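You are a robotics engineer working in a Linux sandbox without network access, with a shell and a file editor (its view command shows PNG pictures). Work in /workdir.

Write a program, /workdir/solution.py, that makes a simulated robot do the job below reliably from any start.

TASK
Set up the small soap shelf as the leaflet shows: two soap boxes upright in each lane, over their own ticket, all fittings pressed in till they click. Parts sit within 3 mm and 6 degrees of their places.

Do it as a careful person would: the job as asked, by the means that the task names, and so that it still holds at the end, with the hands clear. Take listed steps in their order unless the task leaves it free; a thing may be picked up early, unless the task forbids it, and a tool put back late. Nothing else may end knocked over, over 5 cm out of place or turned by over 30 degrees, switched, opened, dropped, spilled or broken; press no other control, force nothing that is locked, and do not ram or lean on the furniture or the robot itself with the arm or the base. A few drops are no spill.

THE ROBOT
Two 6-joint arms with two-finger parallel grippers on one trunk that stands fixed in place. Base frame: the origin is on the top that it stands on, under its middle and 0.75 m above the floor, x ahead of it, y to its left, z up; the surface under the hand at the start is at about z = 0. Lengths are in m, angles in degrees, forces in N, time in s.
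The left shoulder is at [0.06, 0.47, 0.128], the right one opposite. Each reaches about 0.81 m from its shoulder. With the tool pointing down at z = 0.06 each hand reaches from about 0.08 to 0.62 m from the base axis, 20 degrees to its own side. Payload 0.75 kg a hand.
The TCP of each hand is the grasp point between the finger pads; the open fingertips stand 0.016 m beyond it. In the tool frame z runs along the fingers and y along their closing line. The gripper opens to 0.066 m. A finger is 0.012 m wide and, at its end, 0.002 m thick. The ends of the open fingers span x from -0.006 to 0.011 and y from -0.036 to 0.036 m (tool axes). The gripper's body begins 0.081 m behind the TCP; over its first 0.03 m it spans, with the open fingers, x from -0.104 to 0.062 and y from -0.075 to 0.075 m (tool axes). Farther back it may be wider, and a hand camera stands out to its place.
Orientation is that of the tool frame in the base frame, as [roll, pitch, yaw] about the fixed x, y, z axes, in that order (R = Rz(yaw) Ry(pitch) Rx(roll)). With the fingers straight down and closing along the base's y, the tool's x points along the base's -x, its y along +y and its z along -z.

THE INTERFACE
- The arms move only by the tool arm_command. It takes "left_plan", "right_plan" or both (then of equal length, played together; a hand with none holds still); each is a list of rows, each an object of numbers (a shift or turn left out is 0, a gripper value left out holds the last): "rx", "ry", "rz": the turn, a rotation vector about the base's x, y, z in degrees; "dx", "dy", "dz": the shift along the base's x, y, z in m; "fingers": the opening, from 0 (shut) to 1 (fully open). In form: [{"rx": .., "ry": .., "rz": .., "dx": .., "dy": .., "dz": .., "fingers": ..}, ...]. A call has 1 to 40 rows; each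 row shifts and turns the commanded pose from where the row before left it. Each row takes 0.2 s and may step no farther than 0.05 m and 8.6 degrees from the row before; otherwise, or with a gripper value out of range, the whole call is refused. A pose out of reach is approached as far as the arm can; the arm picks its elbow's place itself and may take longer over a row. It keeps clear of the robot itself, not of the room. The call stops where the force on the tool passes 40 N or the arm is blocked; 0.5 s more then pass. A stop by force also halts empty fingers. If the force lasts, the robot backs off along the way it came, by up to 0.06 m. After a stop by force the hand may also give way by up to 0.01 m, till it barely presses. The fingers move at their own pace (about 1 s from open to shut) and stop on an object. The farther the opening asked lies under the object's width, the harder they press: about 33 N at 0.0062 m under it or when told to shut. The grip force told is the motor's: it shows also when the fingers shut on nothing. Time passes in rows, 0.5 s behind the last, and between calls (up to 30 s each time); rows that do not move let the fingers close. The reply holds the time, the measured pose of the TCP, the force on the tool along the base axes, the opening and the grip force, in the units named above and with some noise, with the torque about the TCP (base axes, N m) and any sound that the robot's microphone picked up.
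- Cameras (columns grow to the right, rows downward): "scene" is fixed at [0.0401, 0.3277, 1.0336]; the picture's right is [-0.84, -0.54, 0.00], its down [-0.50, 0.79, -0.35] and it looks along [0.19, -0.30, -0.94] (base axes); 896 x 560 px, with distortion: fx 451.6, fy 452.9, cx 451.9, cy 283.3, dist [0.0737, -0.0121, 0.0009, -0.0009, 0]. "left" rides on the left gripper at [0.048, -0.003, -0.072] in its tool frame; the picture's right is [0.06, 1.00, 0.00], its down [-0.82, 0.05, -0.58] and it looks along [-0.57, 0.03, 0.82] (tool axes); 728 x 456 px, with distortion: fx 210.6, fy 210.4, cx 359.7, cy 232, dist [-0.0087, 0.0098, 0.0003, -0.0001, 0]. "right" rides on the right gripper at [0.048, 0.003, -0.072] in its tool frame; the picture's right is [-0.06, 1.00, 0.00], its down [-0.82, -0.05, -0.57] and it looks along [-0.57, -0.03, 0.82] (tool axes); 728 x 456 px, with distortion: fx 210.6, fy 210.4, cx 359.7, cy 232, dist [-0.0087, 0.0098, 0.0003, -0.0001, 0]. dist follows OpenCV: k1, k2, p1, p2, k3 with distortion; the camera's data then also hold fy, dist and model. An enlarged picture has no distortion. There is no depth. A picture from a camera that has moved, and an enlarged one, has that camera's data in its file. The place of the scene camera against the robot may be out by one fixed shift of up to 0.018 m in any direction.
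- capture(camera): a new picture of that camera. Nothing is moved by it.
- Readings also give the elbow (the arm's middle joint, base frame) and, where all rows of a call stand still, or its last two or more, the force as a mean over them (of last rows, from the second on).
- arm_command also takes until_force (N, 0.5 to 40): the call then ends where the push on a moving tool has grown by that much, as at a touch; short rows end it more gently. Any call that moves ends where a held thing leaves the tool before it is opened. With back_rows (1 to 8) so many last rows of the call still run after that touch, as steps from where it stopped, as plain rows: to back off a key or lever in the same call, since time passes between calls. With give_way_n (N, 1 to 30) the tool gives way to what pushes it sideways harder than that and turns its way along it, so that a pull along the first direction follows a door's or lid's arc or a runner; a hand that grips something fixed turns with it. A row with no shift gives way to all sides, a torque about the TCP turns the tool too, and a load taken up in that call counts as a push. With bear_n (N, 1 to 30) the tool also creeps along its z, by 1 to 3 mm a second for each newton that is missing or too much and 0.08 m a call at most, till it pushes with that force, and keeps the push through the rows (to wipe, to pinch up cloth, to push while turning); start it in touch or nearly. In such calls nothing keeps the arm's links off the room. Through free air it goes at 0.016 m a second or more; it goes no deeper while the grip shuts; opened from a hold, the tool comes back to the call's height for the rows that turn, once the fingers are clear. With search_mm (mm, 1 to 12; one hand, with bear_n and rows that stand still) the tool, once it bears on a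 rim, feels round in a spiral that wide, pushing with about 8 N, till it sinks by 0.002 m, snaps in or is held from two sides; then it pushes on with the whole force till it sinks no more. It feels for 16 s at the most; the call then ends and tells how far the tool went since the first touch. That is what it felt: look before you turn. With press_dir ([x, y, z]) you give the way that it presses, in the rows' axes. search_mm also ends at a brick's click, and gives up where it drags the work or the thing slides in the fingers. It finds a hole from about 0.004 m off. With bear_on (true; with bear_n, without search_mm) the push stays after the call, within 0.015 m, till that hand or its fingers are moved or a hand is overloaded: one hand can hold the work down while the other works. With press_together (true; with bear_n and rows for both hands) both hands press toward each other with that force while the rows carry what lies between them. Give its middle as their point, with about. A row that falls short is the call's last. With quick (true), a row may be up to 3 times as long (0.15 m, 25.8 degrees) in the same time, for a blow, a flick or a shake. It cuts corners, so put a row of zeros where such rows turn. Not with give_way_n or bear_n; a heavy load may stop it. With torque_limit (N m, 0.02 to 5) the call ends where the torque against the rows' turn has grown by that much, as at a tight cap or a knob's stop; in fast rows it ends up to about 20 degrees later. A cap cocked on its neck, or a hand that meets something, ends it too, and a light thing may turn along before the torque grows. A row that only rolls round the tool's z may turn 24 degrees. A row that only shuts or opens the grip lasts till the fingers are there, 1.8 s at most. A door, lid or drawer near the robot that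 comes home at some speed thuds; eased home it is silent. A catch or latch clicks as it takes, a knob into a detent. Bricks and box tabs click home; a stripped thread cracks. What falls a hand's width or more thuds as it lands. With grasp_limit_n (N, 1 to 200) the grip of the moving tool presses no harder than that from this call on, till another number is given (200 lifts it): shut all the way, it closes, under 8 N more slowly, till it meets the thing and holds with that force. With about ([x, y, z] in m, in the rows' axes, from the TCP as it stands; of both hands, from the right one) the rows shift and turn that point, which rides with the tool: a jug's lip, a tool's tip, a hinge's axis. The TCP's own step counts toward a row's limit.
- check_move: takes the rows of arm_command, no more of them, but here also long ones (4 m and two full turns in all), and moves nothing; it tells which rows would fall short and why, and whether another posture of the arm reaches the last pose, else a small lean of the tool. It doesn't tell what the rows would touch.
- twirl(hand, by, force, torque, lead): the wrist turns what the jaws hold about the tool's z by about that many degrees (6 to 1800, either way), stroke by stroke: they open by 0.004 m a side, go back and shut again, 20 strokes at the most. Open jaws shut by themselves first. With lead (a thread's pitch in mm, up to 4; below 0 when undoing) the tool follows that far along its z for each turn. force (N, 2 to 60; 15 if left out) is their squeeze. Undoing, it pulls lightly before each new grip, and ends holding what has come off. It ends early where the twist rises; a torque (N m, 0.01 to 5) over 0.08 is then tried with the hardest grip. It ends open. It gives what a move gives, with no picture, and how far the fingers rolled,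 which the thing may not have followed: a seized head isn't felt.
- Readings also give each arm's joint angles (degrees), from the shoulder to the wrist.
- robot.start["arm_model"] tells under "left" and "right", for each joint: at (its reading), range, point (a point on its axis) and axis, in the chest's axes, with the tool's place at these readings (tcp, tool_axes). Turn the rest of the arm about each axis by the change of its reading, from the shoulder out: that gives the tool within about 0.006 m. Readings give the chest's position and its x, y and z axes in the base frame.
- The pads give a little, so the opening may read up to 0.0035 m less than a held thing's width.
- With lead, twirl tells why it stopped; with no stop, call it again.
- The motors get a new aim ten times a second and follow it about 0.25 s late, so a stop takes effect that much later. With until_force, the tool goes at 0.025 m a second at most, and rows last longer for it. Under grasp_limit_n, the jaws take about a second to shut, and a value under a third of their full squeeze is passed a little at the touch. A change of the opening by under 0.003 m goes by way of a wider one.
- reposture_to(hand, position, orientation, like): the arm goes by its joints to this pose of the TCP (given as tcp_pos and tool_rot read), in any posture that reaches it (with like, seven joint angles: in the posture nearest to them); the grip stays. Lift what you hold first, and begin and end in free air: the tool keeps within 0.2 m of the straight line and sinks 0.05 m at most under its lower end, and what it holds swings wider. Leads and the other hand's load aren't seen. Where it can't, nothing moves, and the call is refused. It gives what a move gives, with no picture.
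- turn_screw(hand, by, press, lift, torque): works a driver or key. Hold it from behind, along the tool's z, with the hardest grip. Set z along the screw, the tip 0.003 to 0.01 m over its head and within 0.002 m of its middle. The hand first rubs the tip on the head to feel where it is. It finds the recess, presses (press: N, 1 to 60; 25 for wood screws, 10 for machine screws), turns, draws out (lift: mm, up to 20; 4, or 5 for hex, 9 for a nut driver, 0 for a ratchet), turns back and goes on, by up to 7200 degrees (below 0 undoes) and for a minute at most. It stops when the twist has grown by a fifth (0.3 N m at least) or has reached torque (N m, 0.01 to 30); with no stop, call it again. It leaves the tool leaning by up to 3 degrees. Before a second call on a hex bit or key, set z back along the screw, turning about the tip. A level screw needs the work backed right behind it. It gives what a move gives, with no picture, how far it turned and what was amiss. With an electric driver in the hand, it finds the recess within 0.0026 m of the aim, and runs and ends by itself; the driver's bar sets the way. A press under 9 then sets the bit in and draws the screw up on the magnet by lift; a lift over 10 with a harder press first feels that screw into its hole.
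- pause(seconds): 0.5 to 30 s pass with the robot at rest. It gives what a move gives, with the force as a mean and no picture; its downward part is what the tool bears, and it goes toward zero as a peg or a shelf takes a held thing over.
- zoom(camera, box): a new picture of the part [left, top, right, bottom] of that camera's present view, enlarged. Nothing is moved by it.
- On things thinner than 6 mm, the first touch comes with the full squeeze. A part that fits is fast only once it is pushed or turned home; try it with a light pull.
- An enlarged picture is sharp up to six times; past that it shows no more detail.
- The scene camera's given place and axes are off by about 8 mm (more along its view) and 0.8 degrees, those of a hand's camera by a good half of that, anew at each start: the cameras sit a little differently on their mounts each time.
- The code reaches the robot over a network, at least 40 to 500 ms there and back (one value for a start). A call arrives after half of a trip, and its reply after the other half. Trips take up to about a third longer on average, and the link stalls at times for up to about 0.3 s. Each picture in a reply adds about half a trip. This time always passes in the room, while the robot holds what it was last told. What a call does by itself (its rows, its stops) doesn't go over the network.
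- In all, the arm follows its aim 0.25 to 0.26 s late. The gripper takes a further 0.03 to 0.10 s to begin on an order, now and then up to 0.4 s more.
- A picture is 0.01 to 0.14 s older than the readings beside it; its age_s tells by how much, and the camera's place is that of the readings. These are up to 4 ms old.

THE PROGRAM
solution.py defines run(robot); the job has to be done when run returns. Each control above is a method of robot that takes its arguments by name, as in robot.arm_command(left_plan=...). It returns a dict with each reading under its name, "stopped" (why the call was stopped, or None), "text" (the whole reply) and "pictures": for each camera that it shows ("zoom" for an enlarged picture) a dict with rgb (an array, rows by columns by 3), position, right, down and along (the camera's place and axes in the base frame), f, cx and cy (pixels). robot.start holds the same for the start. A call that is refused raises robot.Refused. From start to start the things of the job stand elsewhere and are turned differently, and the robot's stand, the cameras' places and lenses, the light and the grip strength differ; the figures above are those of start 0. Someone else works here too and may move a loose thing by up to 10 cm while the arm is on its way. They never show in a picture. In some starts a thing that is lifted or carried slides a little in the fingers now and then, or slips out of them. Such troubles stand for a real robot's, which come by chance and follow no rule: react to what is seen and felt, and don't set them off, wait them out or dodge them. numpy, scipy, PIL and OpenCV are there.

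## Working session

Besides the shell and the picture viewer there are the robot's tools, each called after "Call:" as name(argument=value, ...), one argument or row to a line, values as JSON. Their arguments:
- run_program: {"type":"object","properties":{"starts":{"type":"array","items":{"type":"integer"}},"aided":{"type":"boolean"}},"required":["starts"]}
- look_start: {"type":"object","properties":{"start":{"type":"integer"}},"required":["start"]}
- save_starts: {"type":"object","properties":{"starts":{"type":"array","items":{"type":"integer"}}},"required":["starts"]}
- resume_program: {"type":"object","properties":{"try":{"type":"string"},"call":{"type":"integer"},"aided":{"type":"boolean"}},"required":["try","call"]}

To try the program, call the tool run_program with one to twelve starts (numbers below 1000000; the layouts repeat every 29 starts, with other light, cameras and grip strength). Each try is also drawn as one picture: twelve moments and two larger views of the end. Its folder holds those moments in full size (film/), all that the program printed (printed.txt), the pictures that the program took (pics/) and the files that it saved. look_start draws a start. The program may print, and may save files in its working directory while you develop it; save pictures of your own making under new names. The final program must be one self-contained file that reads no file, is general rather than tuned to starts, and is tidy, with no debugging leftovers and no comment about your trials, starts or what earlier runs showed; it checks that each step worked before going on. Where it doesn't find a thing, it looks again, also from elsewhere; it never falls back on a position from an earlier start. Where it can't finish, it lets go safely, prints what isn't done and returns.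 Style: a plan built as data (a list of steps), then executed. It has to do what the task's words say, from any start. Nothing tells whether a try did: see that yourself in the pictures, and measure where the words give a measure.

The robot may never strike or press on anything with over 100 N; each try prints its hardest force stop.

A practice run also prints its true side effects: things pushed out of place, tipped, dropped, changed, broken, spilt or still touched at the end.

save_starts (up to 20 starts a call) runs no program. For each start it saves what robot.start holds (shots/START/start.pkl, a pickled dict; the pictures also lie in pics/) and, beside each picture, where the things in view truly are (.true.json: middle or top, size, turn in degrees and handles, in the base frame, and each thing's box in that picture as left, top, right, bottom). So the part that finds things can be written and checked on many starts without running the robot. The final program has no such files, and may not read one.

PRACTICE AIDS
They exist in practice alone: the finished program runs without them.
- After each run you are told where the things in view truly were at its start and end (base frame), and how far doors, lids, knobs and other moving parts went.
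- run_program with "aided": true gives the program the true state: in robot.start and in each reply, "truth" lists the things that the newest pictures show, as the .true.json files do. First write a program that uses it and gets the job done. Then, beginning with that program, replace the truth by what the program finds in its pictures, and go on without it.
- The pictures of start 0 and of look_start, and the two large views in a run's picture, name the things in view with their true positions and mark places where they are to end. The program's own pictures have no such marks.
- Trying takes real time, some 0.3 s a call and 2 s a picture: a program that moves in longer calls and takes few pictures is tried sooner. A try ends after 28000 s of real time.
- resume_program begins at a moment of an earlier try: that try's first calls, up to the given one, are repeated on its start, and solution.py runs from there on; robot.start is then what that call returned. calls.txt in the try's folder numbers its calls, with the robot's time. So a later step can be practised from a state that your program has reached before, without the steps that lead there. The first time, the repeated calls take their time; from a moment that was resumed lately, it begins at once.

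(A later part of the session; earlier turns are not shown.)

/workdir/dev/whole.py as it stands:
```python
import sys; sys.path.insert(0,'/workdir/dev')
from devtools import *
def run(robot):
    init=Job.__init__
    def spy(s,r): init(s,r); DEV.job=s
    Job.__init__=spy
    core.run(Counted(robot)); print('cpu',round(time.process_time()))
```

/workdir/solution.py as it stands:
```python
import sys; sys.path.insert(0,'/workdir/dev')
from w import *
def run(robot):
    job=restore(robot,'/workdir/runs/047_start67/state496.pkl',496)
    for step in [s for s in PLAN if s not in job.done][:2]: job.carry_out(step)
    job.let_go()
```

```bash
cd /workdir/dev; L=../runs/047_start68/log.txt; n=$(grep -n "TROUBLE at call 244" $L | cut -d: -f1); sed -n "$((n-14)),$((n+28))p" $L | cut -c1-170; echo ....; n=$(grep -n "TROUBLE at call 379" $L | cut -d: -f1); sed -n "$((n-8)),$((n+60))p" $L | cut -c1-170
```

```text
    at [-0.5 0.0 1.0] [0.1 0.2 0.3] F [0.7 -0.1 5.3] 
    at [-0.5 0.8 1.9] [0.2 0.3 0.7] F [3.7 0.7 0.5] released
#9 call 229 t=407 the lavender box at -84, -18 mm on the base right final from [184.6 -113.1 25.9] tips (0, 0, 30) slant 20/20
  seen 0.95 200 [-1.0 -0.7 -0.0 0.1 -0.1 0.9] | true-mine [0.5 0.6 0.1] yaw 0.0 tilt 0 vs 0.1
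    at [0.6 0.6 -0.2] [0.1 -0.1 -0.3] F [-0.8 0.1 2.6] 
    at [0.4 -0.4 -0.4] [0.1 -0.1 -0.3] F [-0.9 0.1 2.7] 
    at [-0.2 0.3 0.1] [0.0 0.0 0.1] F [-0.7 -0.1 2.6] 
  gripped 29.2 of 30 F 33.3
  held 0.91 148 [-1.7 -0.2 -0.6 -0.0 0.0 0.0] open 29.2 | true-mine [1.1 0.6 1.3] yaw -0.1 tilt 1 vs 0.8
  base 0.66 323 [0.1 -0.1 -1.0 0.0 0.2 -0.0]
    at [-0.6 -0.4 0.9] [-0.1 -0.1 -0.2] F [-9.8 4.9 -1.1] 
    at [-2.2 -0.4 8.4] [0.1 0.6 -0.1] F [-8.3 4.6 1.6] 
    at [-2.2 -0.6 8.0] [0.4 1.2 -0.1] F [-7.8 4.2 4.6] 
    at [-1.8 -0.7 7.4] [0.5 2.0 0.0] F [-7.3 2.7 7.3] 
  TROUBLE at call 244: the hand has met something on its way down; open 29.2 tips [315.9 83.8 87.7]
  held 0.94 151 [-0.0 -0.0 -0.0 0.0 -0.1 -0.0] open 29.2 | true-mine [0.8 0.1 1.0] yaw 0.3 tilt 1 vs 1.1
  base 0.69 332 [0.1 -0.3 -1.1 0.0 0.2 -0.0]
    at [0.2 0.6 -3.5] [0.2 -0.4 0.0] F [-11.2 6.1 0.7] 
    at [0.2 0.7 -3.1] [0.2 -0.3 0.0] F [-4.7 2.6 -2.4] 
    at [1.0 -0.9 -0.7] [-0.3 0.3 0.2] F [-11.0 5.4 -0.1] 
    at [-1.1 0.5 4.3] [0.2 0.8 0.2] F [-5.4 4.8 0.7] 
    at [-0.0 0.1 -0.5] [0.3 0.4 -0.3] F [-8.5 4.9 0.2] 
    at [0.7 -1.4 -1.1] [0.3 0.7 0.3] F [-8.5 4.8 -0.2] 
    at [-0.0 0.1 1.0] [0.6 0.9 -0.2] F [0.8 0.2 -3.4] 
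    at [0.2 0.5 -2.0] [0.5 0.7 -0.1] F [-9.5 5.1 -1.3] 
    at [-0.6 -1.0 3.4] [0.0 0.4 0.3] F [4.4 -2.4 -0.6] 
    at [1.5 -1.8 -0.0] [-0.3 -0.3 0.5] F [-0.4 0.6 2.5] 
    at [1.5 -1.8 -0.1] [-0.1 -0.5 0.4] F [2.4 -1.3 6.9] 
    at [1.5 -1.8 -0.1] [-0.1 -0.5 0.3] F [-0.7 -0.0 3.4] 
    again
    at [0.2 -0.6 0.5] [-0.1 -0.1 -0.0] F [8.4 -3.6 -2.5] 
    at [-1.4 -0.6 1.9] [-0.1 -0.1 0.1] F [-2.2 0.9 1.9] 
    at [-0.4 -0.7 0.1] [-0.3 -0.3 -0.2] F [0.9 -2.1 -0.6] 
    at [0.4 -0.0 1.4] [-0.3 -0.2 -0.0] F [-1.6 0.3 1.0] 
    at [0.7 -0.4 -0.4] [-0.1 0.0 -0.1] F [-7.3 3.6 10.8] 
    at [0.7 -0.4 -0.4] [-0.1 0.0 -0.1] F [-7.3 3.6 10.8] 
    at [0.9 -0.4 -0.3] [-0.1 0.0 -0.2] F [-1.0 0.8 3.5] 
    at [0.9 -0.3 -0.9] [-0.1 0.2 -0.2] F [-5.8 2.6 0.7] released
  check 0.84 | true-mine [0.0 -0.0 0.0] yaw 0.0 tilt 0 vs 0.0
#10 call 270 t=574 the olive box at 0, -18 mm on the base right final from [276.3 -278.2 25.9] tips (0, 0, 30) slant 0/0
  seen 0.90 190 [0.9 1.2 -0.1 0.2 -0.4 0.0] | true-mine [0.9 0.3 0.1] yaw -0.2 tilt 0 vs 0.4
    at [-1.3 0.1 2.3] [0.1 0.2 0.0] F [-0.5 -0.5 3.2] 
    at [-0.9 0.8 1.1] [-0.1 0.2 0.3] F [-0.5 1.2 2.2] 
....
  check 0.59 | true-mine [-2.0 1.5 0.0] yaw -1.0 tilt 0 vs 0.0
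#13 call 369 t=735 the olive box at 0, 13.5 mm on the base right final from [271.9 -429.8 25.9] tips (0, 0, 38) slant 10/16
  seen 0.92 129 [-1.0 0.6 0.0 -0.0 -0.0 0.3] | true-mine [0.8 0.7 0.0] yaw -0.5 tilt 0 vs 0.0
    at [-0.6 -0.3 0.7] [0.3 -0.0 -0.1] F [0.3 0.2 2.9] 
    at [0.4 0.3 0.5] [-0.3 -0.0 -0.1] F [-0.6 0.6 2.5] 
    at [0.5 0.4 0.8] [0.1 -0.0 -0.1] F [-0.2 1.3 2.7] 
  gripped 29.2 of 30 F 32.6
  held 0.84 75 [-2.3 -0.2 -7.6 0.1 2.0 0.6] open 29.2 | true-mine [1.0 0.0 -1.1] yaw -0.2 tilt 12 vs 12.3
  TROUBLE at call 379: the olive box has slid in the fingers; open 29.2 tips [369.2 -4.1 121.9]
  held 0.81 73 [0.5 0.1 -0.8 0.1 -0.8 -0.2] open 29.2 | true-mine [1.5 -0.5 -0.1] yaw -0.1 tilt 10 vs 10.0
  base 0.87 300 [-0.1 -0.1 -0.2 0.0 -0.0 0.0]
    at [0.1 1.0 3.0] [0.2 -0.1 0.0] F [8.1 -8.5 -3.2] 
    at [0.5 0.7 -2.7] [-0.1 -0.3 -0.1] F [-3.2 2.0 1.2] 
    >> call 385 arm_command stopped in row 1 (right hand): the held thing left the tool; the commanded pose is now the 
  TROUBLE at call 385: stopped in row 1 (right hand): the held thing left the tool; open 0.0 tips [364.2 -6.2 108.9]
    tumbled olive box [353.7 -7.2 64.2] [-0.6 0.0 0.8] 0.82
    tumbled olive box [353.7 -7.3 64.2] [0.6 0.0 -0.8] 0.82
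  world: wanting [] [('olive box', '[353.7 -7.3 64.2]', 'LYING')]
#14 call 396 t=515 the olive box at 0, 13.5 mm on the base left RELAY to [140.0 -60.0 0.0] from [353.7 -7.3 64.2] tips (0, 0, 38) slant 16/20
  seen 0.94 131 [-0.4 0.4 -0.2 -0.2 -0.0 0.1] | true-mine [-0.1 -0.1 0.9] yaw -0.2 tilt 36 vs 36.4
    at [1.0 1.5 0.4] [0.3 0.2 0.2] F [1.5 1.6 2.9] 
    at [1.1 -1.9 0.9] [-0.2 -0.2 -0.2] F [0.9 0.6 3.1] 
    at [0.4 -0.4 -0.3] [-0.0 -0.0 -0.1] F [1.6 0.9 2.1] 
  gripped 29.2 of 30 F 32.9
    >> call 405 arm_command stopped in row 10 (left hand): the held thing left the tool; the commanded pose is now the 
  TROUBLE at call 405: stopped in row 10 (left hand): the held thing left the tool; open 0.0 tips [353.4 0.0 122.5]
    tumbled olive box [354.2 -6.9 63.9] [-0.6 -0.0 0.8] 0.81
    tumbled olive box [354.2 -6.9 63.9] [-0.6 -0.0 0.8] 0.81
    tumbled olive box [354.2 -6.9 63.9] [-0.6 -0.0 0.8] 0.81
    tumbled olive box [360.3 -6.9 61.7] [-0.6 -0.2 0.8] 0.65
    tumbled olive box [354.2 -6.9 63.9] [-0.6 -0.0 0.8] 0.81
    tumbled olive box [354.2 -6.9 63.9] [-0.6 -0.0 0.8] 0.81
    tumbled olive box [354.2 -6.9 63.9] [-0.6 -0.0 0.8] 0.81
    tumbled olive box [354.2 -6.9 63.9] [0.6 -0.0 -0.8] 0.81
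    tumbled olive box [354.2 -6.9 63.9] [0.6 0.0 0.8] 0.81
  world: wanting [] [('olive box', '[354.2 -6.9 63.9]', 'LYING')]
#15 call 415 t=847 the olive box at 0, 13.5 mm on the base left RELAY to [300.0 340.0 0.0] from [354.2 -6.9 63.9] tips (-12, 0, 38) slant 16/20
  seen 0.99 202 [-0.2 0.6 -0.1 0.0 0.1 0.1] | true-mine [-0.8 -0.7 0.8] yaw -0.2 tilt 36 vs 35.6
    at [0.8 0.3 0.7] [-0.1 -0.1 -0.2] F [0.8 0.2 2.8] 
    at [-0.5 1.4 -1.8] [0.1 0.2 0.1] F [2.4 2.3 1.8] 
    at [-0.5 1.6 1.4] [0.3 -0.1 0.2] F [1.9 1.3 2.3] 
  gripped 29.2 of 30 F 33.1
  held 0.95 156 [1.1 0.2 -0.4 0.2 -0.1 0.0] open 29.2 | true-mine [-0.9 -0.8 0.3] yaw 0.4 tilt 1 vs 0.4
    at [0.2 -1.1 0.4] [0.0 0.1 0.1] F [0.5 0.9 1.5] 
    at [-0.2 -0.4 2.0] [0.0 0.1 -0.0] F [-0.1 0.3 1.7] 
    at [0.6 1.4 -0.2] [0.1 0.0 0.0] F [0.5 -0.7 5.3] 
    at [0.4 1.3 -0.4] [0.1 -0.0 -0.1] F [1.8 2.4 6.0] 
    at [0.4 1.2 -0.3] [0.1 -0.0 -0.2] F [-0.5 -0.1 6.2] 
    at [0.0 0.7 -0.6] [-0.1 -0.0 -0.3] F [-1.0 -0.4 0.1] released
#16 call 432 t=902 the olive box at 0, 13.5 mm on the base left final from [300.0 340.0 25.9] tips (0, 0, 38) slant 15/19
  seen 0.94 132 [1.6 0.2 -0.0 -0.0 0.1 -0.5] | true-mine [0.2 -1.1 0.1] yaw -0.2 tilt 0 vs 0.1
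    at [0.2 1.3 0.5] [0.2 -0.2 -0.1] F [0.2 1.3 3.4] 
    at [-0.0 0.3 0.3] [0.0 -0.3 0.0] F [0.3 0.9 2.9] 
    at [-0.5 -0.3 0.1] [0.1 0.1 0.1] F [0.3 1.1 2.1] 
  gripped 29.2 of 30 F 33.2
  held 0.90 78 [-0.1 -0.3 -0.8 -0.2 -0.3 0.1] open 29.2 | true-mine [-0.1 0.2 1.3] yaw -0.0 tilt 12 vs 11.8
  base 0.74 223 [-0.1 -0.2 -0.7 0.1 0.1 -0.0]
    at [-0.5 0.7 -0.4] [-0.1 0.2 -0.1] F [9.3 7.8 0.6] 
    at [-0.8 0.2 -0.2] [-0.0 0.2 0.0] F [8.3 7.0 1.0] 
    at [0.0 0.0 0.3] [0.2 -0.0 0.0] F [7.8 8.0 -1.2] 
    at [-0.4 0.1 -0.6] [-0.1 -0.1 0.1] F [-4.6 -3.6 0.4] 
    at [-0.4 -0.0 -0.9] [0.1 0.0 -0.0] F [2.3 1.2 9.3] 
    at [-0.5 -0.2 -0.9] [0.2 0.1 -0.0] F [-2.0 -2.0 3.2] 
    at [0.1 -0.8 -0.6] [0.1 -0.0 -0.0] F [2.7 1.8 0.1] released
    at [0.1 1.6 2.7] [0.1 -0.3 0.2] F [8.0 6.9 0.5] 
    at [-0.9 0.5 -0.4] [0.1 -0.2 0.2] F [8.0 7.6 -0.4] 
    at [0.0 -0.3 0.7] [0.5 -0.7 -0.2] F [8.2 6.2 0.7] 
    at [1.3 0.9 0.1] [0.2 -0.1 0.3] F [7.6 7.0 -0.9] 
    at [0.7 -1.6 0.4] [0.1 0.0 0.0] F [7.1 6.7 -1.0] 
```

```bash
cd /workdir/dev; L=../runs/047_start69/log.txt; n=$(grep -n "TROUBLE at call 516" $L | cut -d: -f1); sed -n "$((n-22)),$((n+16))p" $L | cut -c1-170; echo ....; L=../runs/047_start70/log.txt; n=$(grep -n "TROUBLE at call 600" $L | cut -d: -f1); sed -n "$((n-18)),$((n+16))p" $L | cut -c1-170;  L=../runs/047_start69/log.txt; n=$(grep -n "TROUBLE at call 320" $L | cut -d: -f1); sed -n "$((n-8)),$((n+14))p" $L | cut -c1-170;
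```

```text
#19 call 493 t=803 the back stop at 84, 44.4 mm on the base right final from [180.0 60.0 28.0] tips (0, 9, 37) slant 10/10
  seen 1.00 187 [-1.5 0.6 -0.3 -0.3 0.1 -0.2] | true-mine [0.9 -0.8 0.3] yaw 0.4 tilt 0 vs 0.3
    at [0.1 0.1 1.1] [0.1 0.2 0.1] F [-2.1 0.2 2.3] 
    at [0.1 -0.5 2.2] [-0.1 0.1 -0.4] F [-1.4 0.5 1.9] 
    at [-0.5 0.0 -0.6] [0.2 -0.1 -0.0] F [-0.9 0.5 2.7] 
  gripped 2.7 of 4 F 33.3
  held 1.00 135 [0.3 -1.1 -1.1 -0.5 -0.6 0.0] open 2.7 | true-mine [-0.5 -0.1 2.2] yaw -0.0 tilt 4 vs 3.3
  base 0.80 346 [0.2 0.1 -0.7 -0.0 -0.0 0.1]
    at [-0.7 0.2 3.2] [0.2 0.2 0.1] F [8.7 -6.9 -2.3] 
    at [0.7 -0.7 -0.4] [-0.3 -0.0 0.0] F [-1.0 0.7 1.6] 
    at [-0.6 -0.6 1.8] [0.1 0.0 0.0] F [-8.9 7.4 1.1] 
    at [-1.1 -0.7 5.5] [0.3 0.2 0.0] F [1.2 -1.3 6.3] 
    at [-0.7 0.1 4.8] [0.2 0.3 -0.1] F [3.6 -1.4 6.6] 
    at [0.4 -0.1 4.0] [-0.1 0.2 -0.3] F [4.8 -2.7 11.0] 
    wiggle
    at [1.0 0.2 3.3] [-0.4 0.3 -0.4] F [7.2 -3.8 11.2] 
    wiggle
    at [1.6 0.5 2.8] [-0.4 0.0 -0.6] F [1.2 2.4 15.4] 
    at [1.7 0.4 2.7] [-0.6 0.2 -0.8] F [-0.5 5.1 18.4] 
    at [3.3 0.1 1.2] [-0.8 0.2 -0.9] F [1.9 5.0 21.9] 
    at [3.5 -0.1 1.0] [-1.2 0.3 -1.1] F [1.0 5.3 24.5] 
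    at [3.5 -0.2 0.8] [-1.4 0.4 -1.2] F [4.1 2.3 28.2] 
  TROUBLE at call 516: the back stop does not click; open 3.9 tips [435.1 -36.7 49.9]
  held 1.00 135 [-0.3 1.0 0.1 1.0 0.4 0.1] open 2.7 | true-mine [-0.6 -0.6 2.2] yaw -0.2 tilt 6 vs 4.9
  base 0.74 347 [0.5 0.1 -0.5 -0.0 -0.1 0.0]
    at [-0.6 1.4 0.9] [0.4 0.1 0.2] F [9.2 -7.1 -1.7] 
    at [-0.1 0.7 -0.4] [0.1 -0.1 0.1] F [-1.1 0.4 1.4] 
    at [0.3 0.1 0.9] [-0.2 -0.1 -0.3] F [-9.2 7.9 0.8] 
    at [1.0 -0.7 -1.0] [0.2 -0.1 -0.2] F [-1.5 2.9 3.9] 
    at [1.2 -0.7 -1.0] [0.1 -0.2 -0.2] F [-0.2 1.9 2.8] 
    >> call 526 arm_command  : snap
    at [1.0 0.1 -1.7] [0.0 0.3 -0.3] F [-1.6 5.2 5.7] 
    at [0.9 0.2 -1.7] [-0.1 0.3 -0.4] F [-3.0 4.0 8.2] 
    at [0.5 -0.8 -3.9] [-0.3 0.4 -0.4] F [-5.1 3.2 -0.6] released
#20 call 529 t=906 the lavender ticket at -84, -64.7 mm on the base left final from [465.2 264.8 15.5] tips (0, 1, 12) slant 0/0
  seen 0.82 124 [1.0 0.6 -0.1 -0.0 -0.1 -1.2] | true-mine [-0.9 -1.4 0.6] yaw 0.4 tilt 0 vs 0.1
    at [1.0 0.2 1.2] [0.1 -0.2 -0.1] F [-0.8 1.8 1.4] 
    at [1.1 -1.0 -1.9] [-0.1 0.4 -0.0] F [-0.8 0.0 2.2] 
    at [-0.4 0.4 0.1] [0.0 0.1 -0.0] F [0.7 1.6 2.8] 
....
    at [0.3 0.1 2.2] [0.1 -0.4 -0.2] F [-2.2 -1.3 7.1] 
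    at [0.3 0.0 2.0] [0.0 -0.4 -0.1] F [2.0 1.8 10.6] 
    >> call 582 arm_command  : snap
    at [0.3 0.1 -1.6] [0.0 -0.3 -0.1] F [7.0 3.4 10.8] 
    at [0.4 0.1 -1.7] [0.0 -0.3 -0.1] F [-1.1 0.6 4.5] 
    at [0.6 -0.2 -1.6] [-0.1 -0.3 -0.1] F [-3.9 -3.7 -2.1] released
#23 call 585 t=768 the flag at 134, -65 mm on the base right final from [575.1 -280.8 51.9] tips (0, 0, 24) slant 15/15
  seen 0.96 155 [1.6 -1.8 -0.0 -0.0 0.0 1.9] | no truth
    at [-1.5 -0.8 2.7] [-0.2 0.2 0.5] F [-1.6 2.1 1.9] 
    at [-1.3 -0.0 1.2] [-0.1 0.0 -0.1] F [-0.6 0.6 3.1] 
    at [0.8 0.6 0.2] [0.0 0.2 -0.2] F [-1.6 1.1 2.4] 
  gripped 4.9 of 6 F 19.9
  held 0.70 52 [1.0 -0.3 -0.5 -0.5 -0.8 -0.2] open 4.9 | no truth
  base 0.69 266 [-0.4 -0.4 -0.8 -0.2 0.0 -0.2]
    at [1.5 0.2 -0.1] [-0.2 -0.2 0.1] F [-1.2 1.3 2.4] 
    at [0.7 0.5 -0.4] [0.1 -0.0 -0.4] F [5.3 -2.1 -0.1] 
    at [-0.7 -1.0 1.5] [-0.1 0.2 0.4] F [-0.7 1.0 2.1] 
    at [-3.6 0.3 9.6] [0.5 1.2 -0.3] F [5.0 -1.2 17.5] 
  TROUBLE at call 600: the flag has met the rim of its slot; open 5.3 tips [277.5 -34.4 45.4]
  held 0.72 78 [-1.6 -0.2 0.6 -0.3 1.6 0.1] open 5.3 | no truth
  base 0.74 311 [-0.4 -0.3 -0.6 -0.2 0.1 -0.1]
    at [0.1 -0.1 0.0] [0.3 0.1 -0.1] F [-0.2 -0.0 1.5] 
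    at [-0.6 0.2 0.5] [0.1 -0.0 0.1] F [-0.8 0.8 2.5] 
    at [-0.3 0.5 5.5] [-0.0 0.2 0.0] F [3.5 0.1 11.8] 
    wiggle
    at [0.5 0.9 0.8] [-0.1 0.2 -0.2] F [-0.8 -1.3 2.6] 
    >> call 609 arm_command  : snap
    at [0.6 0.6 0.3] [0.1 0.1 -0.1] F [-5.2 2.1 1.3] 
    at [1.2 0.4 -0.3] [0.1 -0.1 -0.2] F [-2.8 1.8 10.2] 
    at [1.7 0.9 -0.1] [-0.2 -0.1 -0.2] F [-1.9 -0.1 -0.9] released
  inspect the divider at -126, 14 mm on the base 0.81
  inspect the divider at -42, 14 mm on the base 0.84
  inspect the divider at 42, 14 mm on the base 0.83
  inspect the divider at 126, 14 mm on the base 0.94
  inspect the front fence at -84, -36 mm on the base 0.97
    at [-0.0 0.4 -0.0] [-0.2 -0.3 -0.2] F [3.7 -2.5 -2.2] released
  check 0.87 | true-mine [-1.0 0.0 0.0] yaw 0.0 tilt 0 vs 0.0
#12 call 313 t=589 the lavender box at -84, 13.5 mm on the base right RELAY to [180.0 100.0 0.0] from [510.1 -370.6 25.9] tips (0, 0, 40) slant 20/20
  seen 0.76 159 [-0.9 0.1 -0.3 0.5 -0.2 0.4] | true-mine [1.0 1.2 0.3] yaw -0.2 tilt 0 vs 0.5
    at [1.1 0.9 1.2] [-0.0 -0.2 -0.1] F [-0.4 2.2 2.0] 
    at [-1.0 -0.2 0.6] [0.1 0.1 -0.1] F [-0.4 2.2 1.7] 
    at [-1.0 -0.8 -0.2] [0.2 0.1 0.2] F [-0.4 1.9 2.6] 
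  gripped 32.4 of 30 F 33.3
  TROUBLE at call 320: the lavender box sits askew between the fingers; open 32.4 tips [508.0 -370.1 39.2]
  held 0.80 85 [1.4 0.2 -3.6 0.6 -1.1 -0.1] open 30.4 | true-mine [0.5 3.4 1.0] yaw -0.7 tilt 8 vs 1.2
    at [0.3 -0.5 0.1] [0.2 0.1 0.1] F [-1.9 0.3 0.9] 
    at [1.2 0.9 -2.7] [-0.4 -0.3 -0.1] F [-2.0 0.7 1.8] 
    at [-0.8 0.9 1.1] [0.2 0.2 -0.1] F [0.6 1.0 3.0] 
    at [-0.8 0.6 0.8] [0.3 0.3 0.2] F [-5.1 2.3 5.9] 
    at [-0.7 0.6 0.7] [0.3 0.3 0.3] F [-1.2 1.0 3.8] 
    at [-0.6 0.6 0.9] [0.2 0.2 0.3] F [-0.0 -0.4 -0.3] released
#13 call 331 t=515 the lavender box at -84, 13.5 mm on the base left final from [180.0 100.0 25.9] tips (0, 0, 38) slant 0/12
  seen 0.86 152 [-1.0 5.0 -0.3 -0.0 0.4 0.5] | true-mine [0.2 0.4 0.4] yaw -0.3 tilt 0 vs 0.4
    at [0.0 0.5 2.4] [0.1 -0.2 -0.2] F [0.8 0.6 2.4] 
    at [0.3 -0.8 0.9] [0.0 -0.0 0.2] F [1.2 0.4 2.0] 
    at [-0.6 0.7 -1.1] [-0.0 0.1 0.3] F [1.4 -1.2 2.3] 
  gripped 29.3 of 30 F 32.6
  held 0.88 103 [-1.5 -0.9 0.3 -1.1 1.1 -0.1] open 29.3 | true-mine [0.8 1.1 -0.1] yaw 0.4 tilt 12 vs 13.8
```

```bash
cd /workdir/runs; grep -l ": pop\|, pop\|pop" */log.txt | while read f; do echo "== $f"; grep -n "pop" $f | cut -c1-160; done; ls -d 0[3-4]*_start* | wc -l
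```

```text
== 017_start1/log.txt
111:    >> call 250  : pop
== 017_start2/log.txt
29:    >> call 119  : pop
43:    >> call 138  : pop
223:    >> call 442  : pop
239:    >> call 465  : pop
300:    >> call 552  : pop
== 017_start4/log.txt
86:    >> call 206  : pop
113:    >> call 248  : pop
== 018_start5/log.txt
319:    >> call 484 arm_command  : pop
320:  TROUBLE at call 484: the back stop has popped out again; open 13.9 tips [426.6 -33.4 90.9]
329:    >> call 502 arm_command  : pop
== 018_start6/log.txt
300:    >> call 475 arm_command  : pop
301:  TROUBLE at call 475: the back stop has popped out again; open 13.8 tips [454.5 48.0 95.7]
310:    >> call 493 arm_command  : pop
323:    >> call 506 arm_command  : pop
324:  TROUBLE at call 506: the back stop has popped out again; open 13.8 tips [453.6 48.0 88.1]
333:    >> call 524 arm_command  : pop
== 030_start12/log.txt
133:    >> call 239 arm_command  : pop
== 031_start13/log.txt
17:    >> call 165 arm_command  : pop
== 032_start11/log.txt
47:    >> call 134 arm_command  : pop
49:  TROUBLE at call 135: the divider has popped out again; open 21.8 tips [394.6 8.5 80.1]
== 037_start47/log.txt
296:    >> call 434 arm_command  : pop
== 043_start60/log.txt
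380:    >> call 499 arm_command  : pop
== 044_start60/log.txt
28:    >> call 511 arm_command  : pop
29:  TROUBLE at call 511: the back stop has popped out again; open 13.9 tips [172.0 -35.7 97.4]
61
```

```bash
cd /workdir/runs; sed -n 118,140p 030_start12/log.txt | cut -c1-170; echo; sed -n 1,24p 031_start13/log.txt | cut -c1-170; echo; sed -n 280,303p 037_start47/log.txt | cut -c1-170; echo; sed -n 362,386p 043_start60/log.txt | cut -c1-170
```

```text
  gripped 29.3 of 30 F 33.3
  held 0.90 152 [0.5 0.2 -1.4 -0.5 -0.5 -0.5] open 29.3 | true-mine [-0.7 -2.1 -0.7] yaw 0.3 tilt 0 vs 0.6
  base 0.79 566 [-0.5 -0.1 0.0 0.0 0.0 0.0]
    at [0.8 -1.2 0.2] [-0.1 -0.2 0.2] F [0.4 1.2 1.8] 
    at [-1.2 -0.5 -0.0] [-0.2 0.2 -0.1] F [-5.7 -5.0 -2.9] 
    at [1.0 0.6 -0.1] [0.1 0.2 -0.2] F [-2.0 -2.4 -0.2] 
    at [0.2 2.3 7.7] [0.4 -0.4 0.2] F [-1.1 0.2 10.8] 
    at [-1.3 2.3 4.6] [0.4 -0.4 0.2] F [-4.4 0.8 13.2] 
    at [-3.2 2.4 -0.2] [0.2 0.3 0.1] F [-10.0 1.3 10.9] 
    at [-2.7 2.6 -0.6] [0.1 0.4 0.2] F [-11.5 -3.1 8.7] 
    at [-2.9 4.0 5.9] [1.0 -0.2 0.1] F [-8.5 2.3 18.3] 
    at [-2.6 3.8 5.5] [1.0 -0.3 0.1] F [-9.7 1.5 19.6] 
    at [-2.3 3.5 5.0] [1.0 -0.3 0.1] F [-11.5 1.6 22.2] 
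    at [-1.9 3.3 4.6] [0.6 0.0 0.2] F [-17.5 -2.0 21.8] 
  TROUBLE at call 237: something is in the way of the hand; open 29.3 tips [348.3 174.0 65.3]
    >> call 239 arm_command  : pop
  held 0.55 53 [-6.5 0.0 3.2 0.7 13.9 -1.4] open 29.3 | true-mine [-4.6 0.7 -0.8] yaw 1.9 tilt 36 vs 14.2
  TROUBLE at call 241: the lavender box has slid in the fingers; open 29.3 tips [341.8 170.1 105.0]
  held 0.83 78 [-9.7 -0.4 -0.4 -1.2 15.9 1.1] open 29.3 | true-mine [-2.1 0.7 0.9] yaw -0.1 tilt 22 vs 16.1
  TROUBLE at call 244: the lavender box has slid in the fingers; open 29.3 tips [344.8 169.7 106.3]
  held 0.84 79 [-0.9 -0.1 -0.3 0.4 1.4 1.1] open 29.3 | true-mine [-1.5 -2.0 1.1] yaw -1.1 tilt 7 vs 1.7
  base 0.61 390 [-1.1 -0.5 -0.3 -0.0 0.1 -0.1]
    at [-0.1 -0.6 0.9] [0.0 -0.3 0.1] F [1.4 1.1 1.7] 

#1 call 146 t=297 the divider at 126, 14 mm on the base right final from [175.1 190.7 23.0] tips (0, 15, 18) slant 30/30
  seen 0.98 272 [0.5 0.7 -0.1 0.3 -0.5 1.5] | true-mine [-1.3 -2.9 0.1] yaw -0.7 tilt 0 vs 0.6
    at [-0.6 -0.6 1.2] [-0.1 0.2 -0.0] F [-1.6 0.0 2.8] 
    at [0.0 -0.8 -1.0] [0.0 0.2 0.1] F [-3.1 0.1 2.5] 
    at [-0.5 -0.7 0.3] [0.1 0.1 0.3] F [1.1 -0.4 1.1] 
  gripped 1.7 of 3 F 33.5
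  held 0.91 107 [0.3 0.7 -0.3 -0.6 -0.2 0.7] open 1.7 | true-mine [0.1 0.8 0.1] yaw -0.6 tilt 0 vs 0.7
  base 0.67 390 [0.0 0.4 -0.4 -0.1 -0.0 0.2]
    at [-0.5 0.3 0.7] [0.2 0.1 0.1] F [-1.1 0.9 2.9] 
    at [-0.1 -0.0 0.2] [-0.1 -0.1 -0.1] F [0.6 -1.4 2.1] 
TRIAL (0, 0) 0
    at [0.1 -0.1 -0.0] [-0.1 -0.2 -0.1] F [-0.4 -0.5 0.8] 
    at [-1.3 0.5 5.7] [0.1 -0.0 -0.1] F [1.9 -3.9 10.4] down
    at [-0.5 0.4 4.8] [0.5 -0.1 0.4] F [3.9 -5.3 11.1] wiggle
    >> call 163 arm_command  : snap
    at [1.2 0.3 0.1] [0.2 -0.3 -0.0] F [2.3 -1.7 4.2] wiggle
    >> call 165 arm_command  : pop
    at [-0.9 1.6 19.6] [0.0 -0.2 -0.2] F [0.7 0.4 -4.6] up
TRIAL (2, 0) 0
    at [-0.8 -0.4 -0.2] [0.3 0.4 0.2] F [-4.5 2.7 -2.2] 
    at [-0.7 0.7 1.4] [0.3 0.6 -0.4] F [-1.6 0.9 -2.4] 
    at [-0.9 0.5 1.1] [0.3 0.7 -0.0] F [-4.9 2.4 -0.7] 
    at [-0.5 -0.3 -0.0] [0.2 0.6 0.0] F [-3.9 1.7 -1.3] 
    at [1.5 -0.3 1.5] [0.2 0.3 0.3] F [-2.6 1.1 2.3] down

    at [-1.0 0.1 0.2] [0.1 0.2 0.2] F [0.2 -0.2 2.2] 
    at [-0.6 0.6 -0.3] [-0.0 0.2 0.1] F [-0.8 0.1 2.3] 
    at [-0.7 0.5 -0.3] [0.1 0.1 0.1] F [0.2 0.3 3.2] 
  gripped 3.0 of 4 F 24.0
  held 0.92 121 [0.9 -2.8 0.7 -0.5 -0.5 0.1] open 3.0 | true-mine [0.1 -0.8 4.9] yaw 0.1 tilt 0 vs 0.7
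  base 0.71 307 [0.3 -0.6 -1.4 -0.1 -0.1 -0.2]
    at [1.1 -0.4 1.2] [-0.1 -0.2 -0.1] F [0.5 0.9 2.1] 
    at [-0.9 0.4 -1.3] [-0.5 0.6 -0.1] F [1.7 1.5 0.9] 
    at [0.6 0.5 8.1] [0.3 -0.3 0.2] F [-1.8 -1.5 16.4] 
    wiggle
    at [1.8 -0.9 7.1] [0.5 -0.5 -0.0] F [-3.9 -3.6 11.1] 
    wiggle
    at [1.3 -1.4 6.7] [0.3 -0.4 -0.0] F [-4.9 -4.1 11.0] 
    at [1.2 -1.4 6.4] [0.3 -0.4 -0.0] F [-2.0 -2.3 15.5] 
  TROUBLE at call 432: the back stop has met the rim of its slot; open 3.0 tips [378.6 91.3 46.5]
    >> call 433 arm_command  : snap
    >> call 434 arm_command  : pop
  held 0.92 120 [0.1 -1.0 1.3 -1.0 -0.2 0.2] open 3.0 | true-mine [0.2 -0.5 3.6] yaw 0.6 tilt 0 vs 1.0
  base 0.74 343 [0.2 -0.2 -1.1 -0.0 -0.0 -0.3]
    at [0.3 0.1 0.8] [-0.0 0.1 -0.1] F [-1.6 -0.7 0.5] 
    at [0.6 0.7 0.1] [-0.4 0.6 -0.2] F [0.7 1.7 2.3] 
    at [0.7 0.1 8.8] [0.3 -0.3 -0.1] F [-1.5 -2.2 17.9] 
  TROUBLE at call 439: the back stop has met the rim of its slot; open 3.0 tips [381.0 92.1 48.1]
  held 0.89 115 [-0.1 -0.2 0.7 0.1 0.1 0.1] open 3.0 | true-mine [0.0 -0.3 2.9] yaw 0.1 tilt 1 vs 0.8

    at [-0.1 -0.9 0.9] [1.1 0.2 -0.1] F [-2.2 2.8 5.5] 
    at [-0.1 1.4 5.4] [1.5 0.1 -0.0] F [0.4 -5.8 -1.4] released
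#19 call 480 t=948 the back stop at 84, 44.4 mm on the base left final from [550.0 319.3 28.0] tips (0, 9, 37) slant 20/20
  seen 0.99 171 [0.4 -1.4 -0.5 -0.5 -0.2 1.5] | true-mine [-1.1 4.5 0.6] yaw -0.6 tilt 0 vs 0.5
    at [0.5 0.0 -0.1] [0.1 0.1 0.0] F [-0.4 -0.1 1.8] 
    at [-0.3 0.6 -0.6] [0.2 0.1 -0.2] F [-0.4 0.3 1.5] 
    at [-0.5 -0.2 0.5] [-0.2 -0.3 0.1] F [-0.9 -0.4 0.5] 
  gripped 2.9 of 4 F 25.9
  held 0.97 116 [0.3 0.3 -1.4 -0.1 -0.2 -0.3] open 2.9 | true-mine [-0.2 -0.6 1.2] yaw -0.5 tilt 1 vs 0.3
  base 0.84 389 [0.2 0.0 -1.0 -0.1 0.1 0.0]
    at [-0.7 -0.3 -0.3] [0.2 0.4 -0.0] F [-0.1 0.0 1.5] 
    at [-0.5 0.4 -3.3] [-0.5 -0.1 0.2] F [1.0 6.8 -0.9] 
    at [0.0 -0.2 5.4] [0.9 -0.1 0.1] F [0.0 0.9 4.0] 
    at [0.1 -1.6 3.6] [0.7 -0.4 -0.1] F [-0.0 4.7 0.3] 
    at [0.3 -2.5 2.5] [0.7 -0.4 -0.1] F [1.0 7.2 1.9] 
    at [-0.2 -4.7 0.9] [0.1 -0.4 0.1] F [2.0 11.0 5.8] 
    at [-0.0 -4.9 0.8] [0.1 -0.6 0.1] F [-0.4 9.7 10.6] 
    at [0.1 -5.4 0.7] [0.0 -0.6 0.3] F [1.3 14.6 14.0] 
    >> call 499 arm_command  : pop
    at [0.3 -7.5 0.9] [-0.4 -0.6 0.2] F [2.3 15.4 19.2] 
  TROUBLE at call 499: the back stop gives way instead of going in; open 2.9 tips [170.7 -30.2 51.4]
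  held 1.00 127 [-0.4 8.9 -0.8 9.7 0.5 0.5] open 2.9 | true-mine [-0.1 -1.6 3.1] yaw -0.5 tilt 10 vs 9.7
  TROUBLE at call 503: the back stop has slid in the fingers; open 2.9 tips [176.6 -47.7 116.9]
  held 0.87 110 [0.3 -1.2 -0.1 -1.2 -0.3 -0.2] open 2.9 | true-mine [0.1 -1.2 2.8] yaw -0.0 tilt 0 vs 1.4
  base 0.83 426 [0.2 -0.1 -0.9 -0.1 -0.0 0.0]
```

```bash
cd /workdir/dev; cp whole.py ../solution.py; cp -r ../src /tmp/src_049
```

```text
(no output)
```

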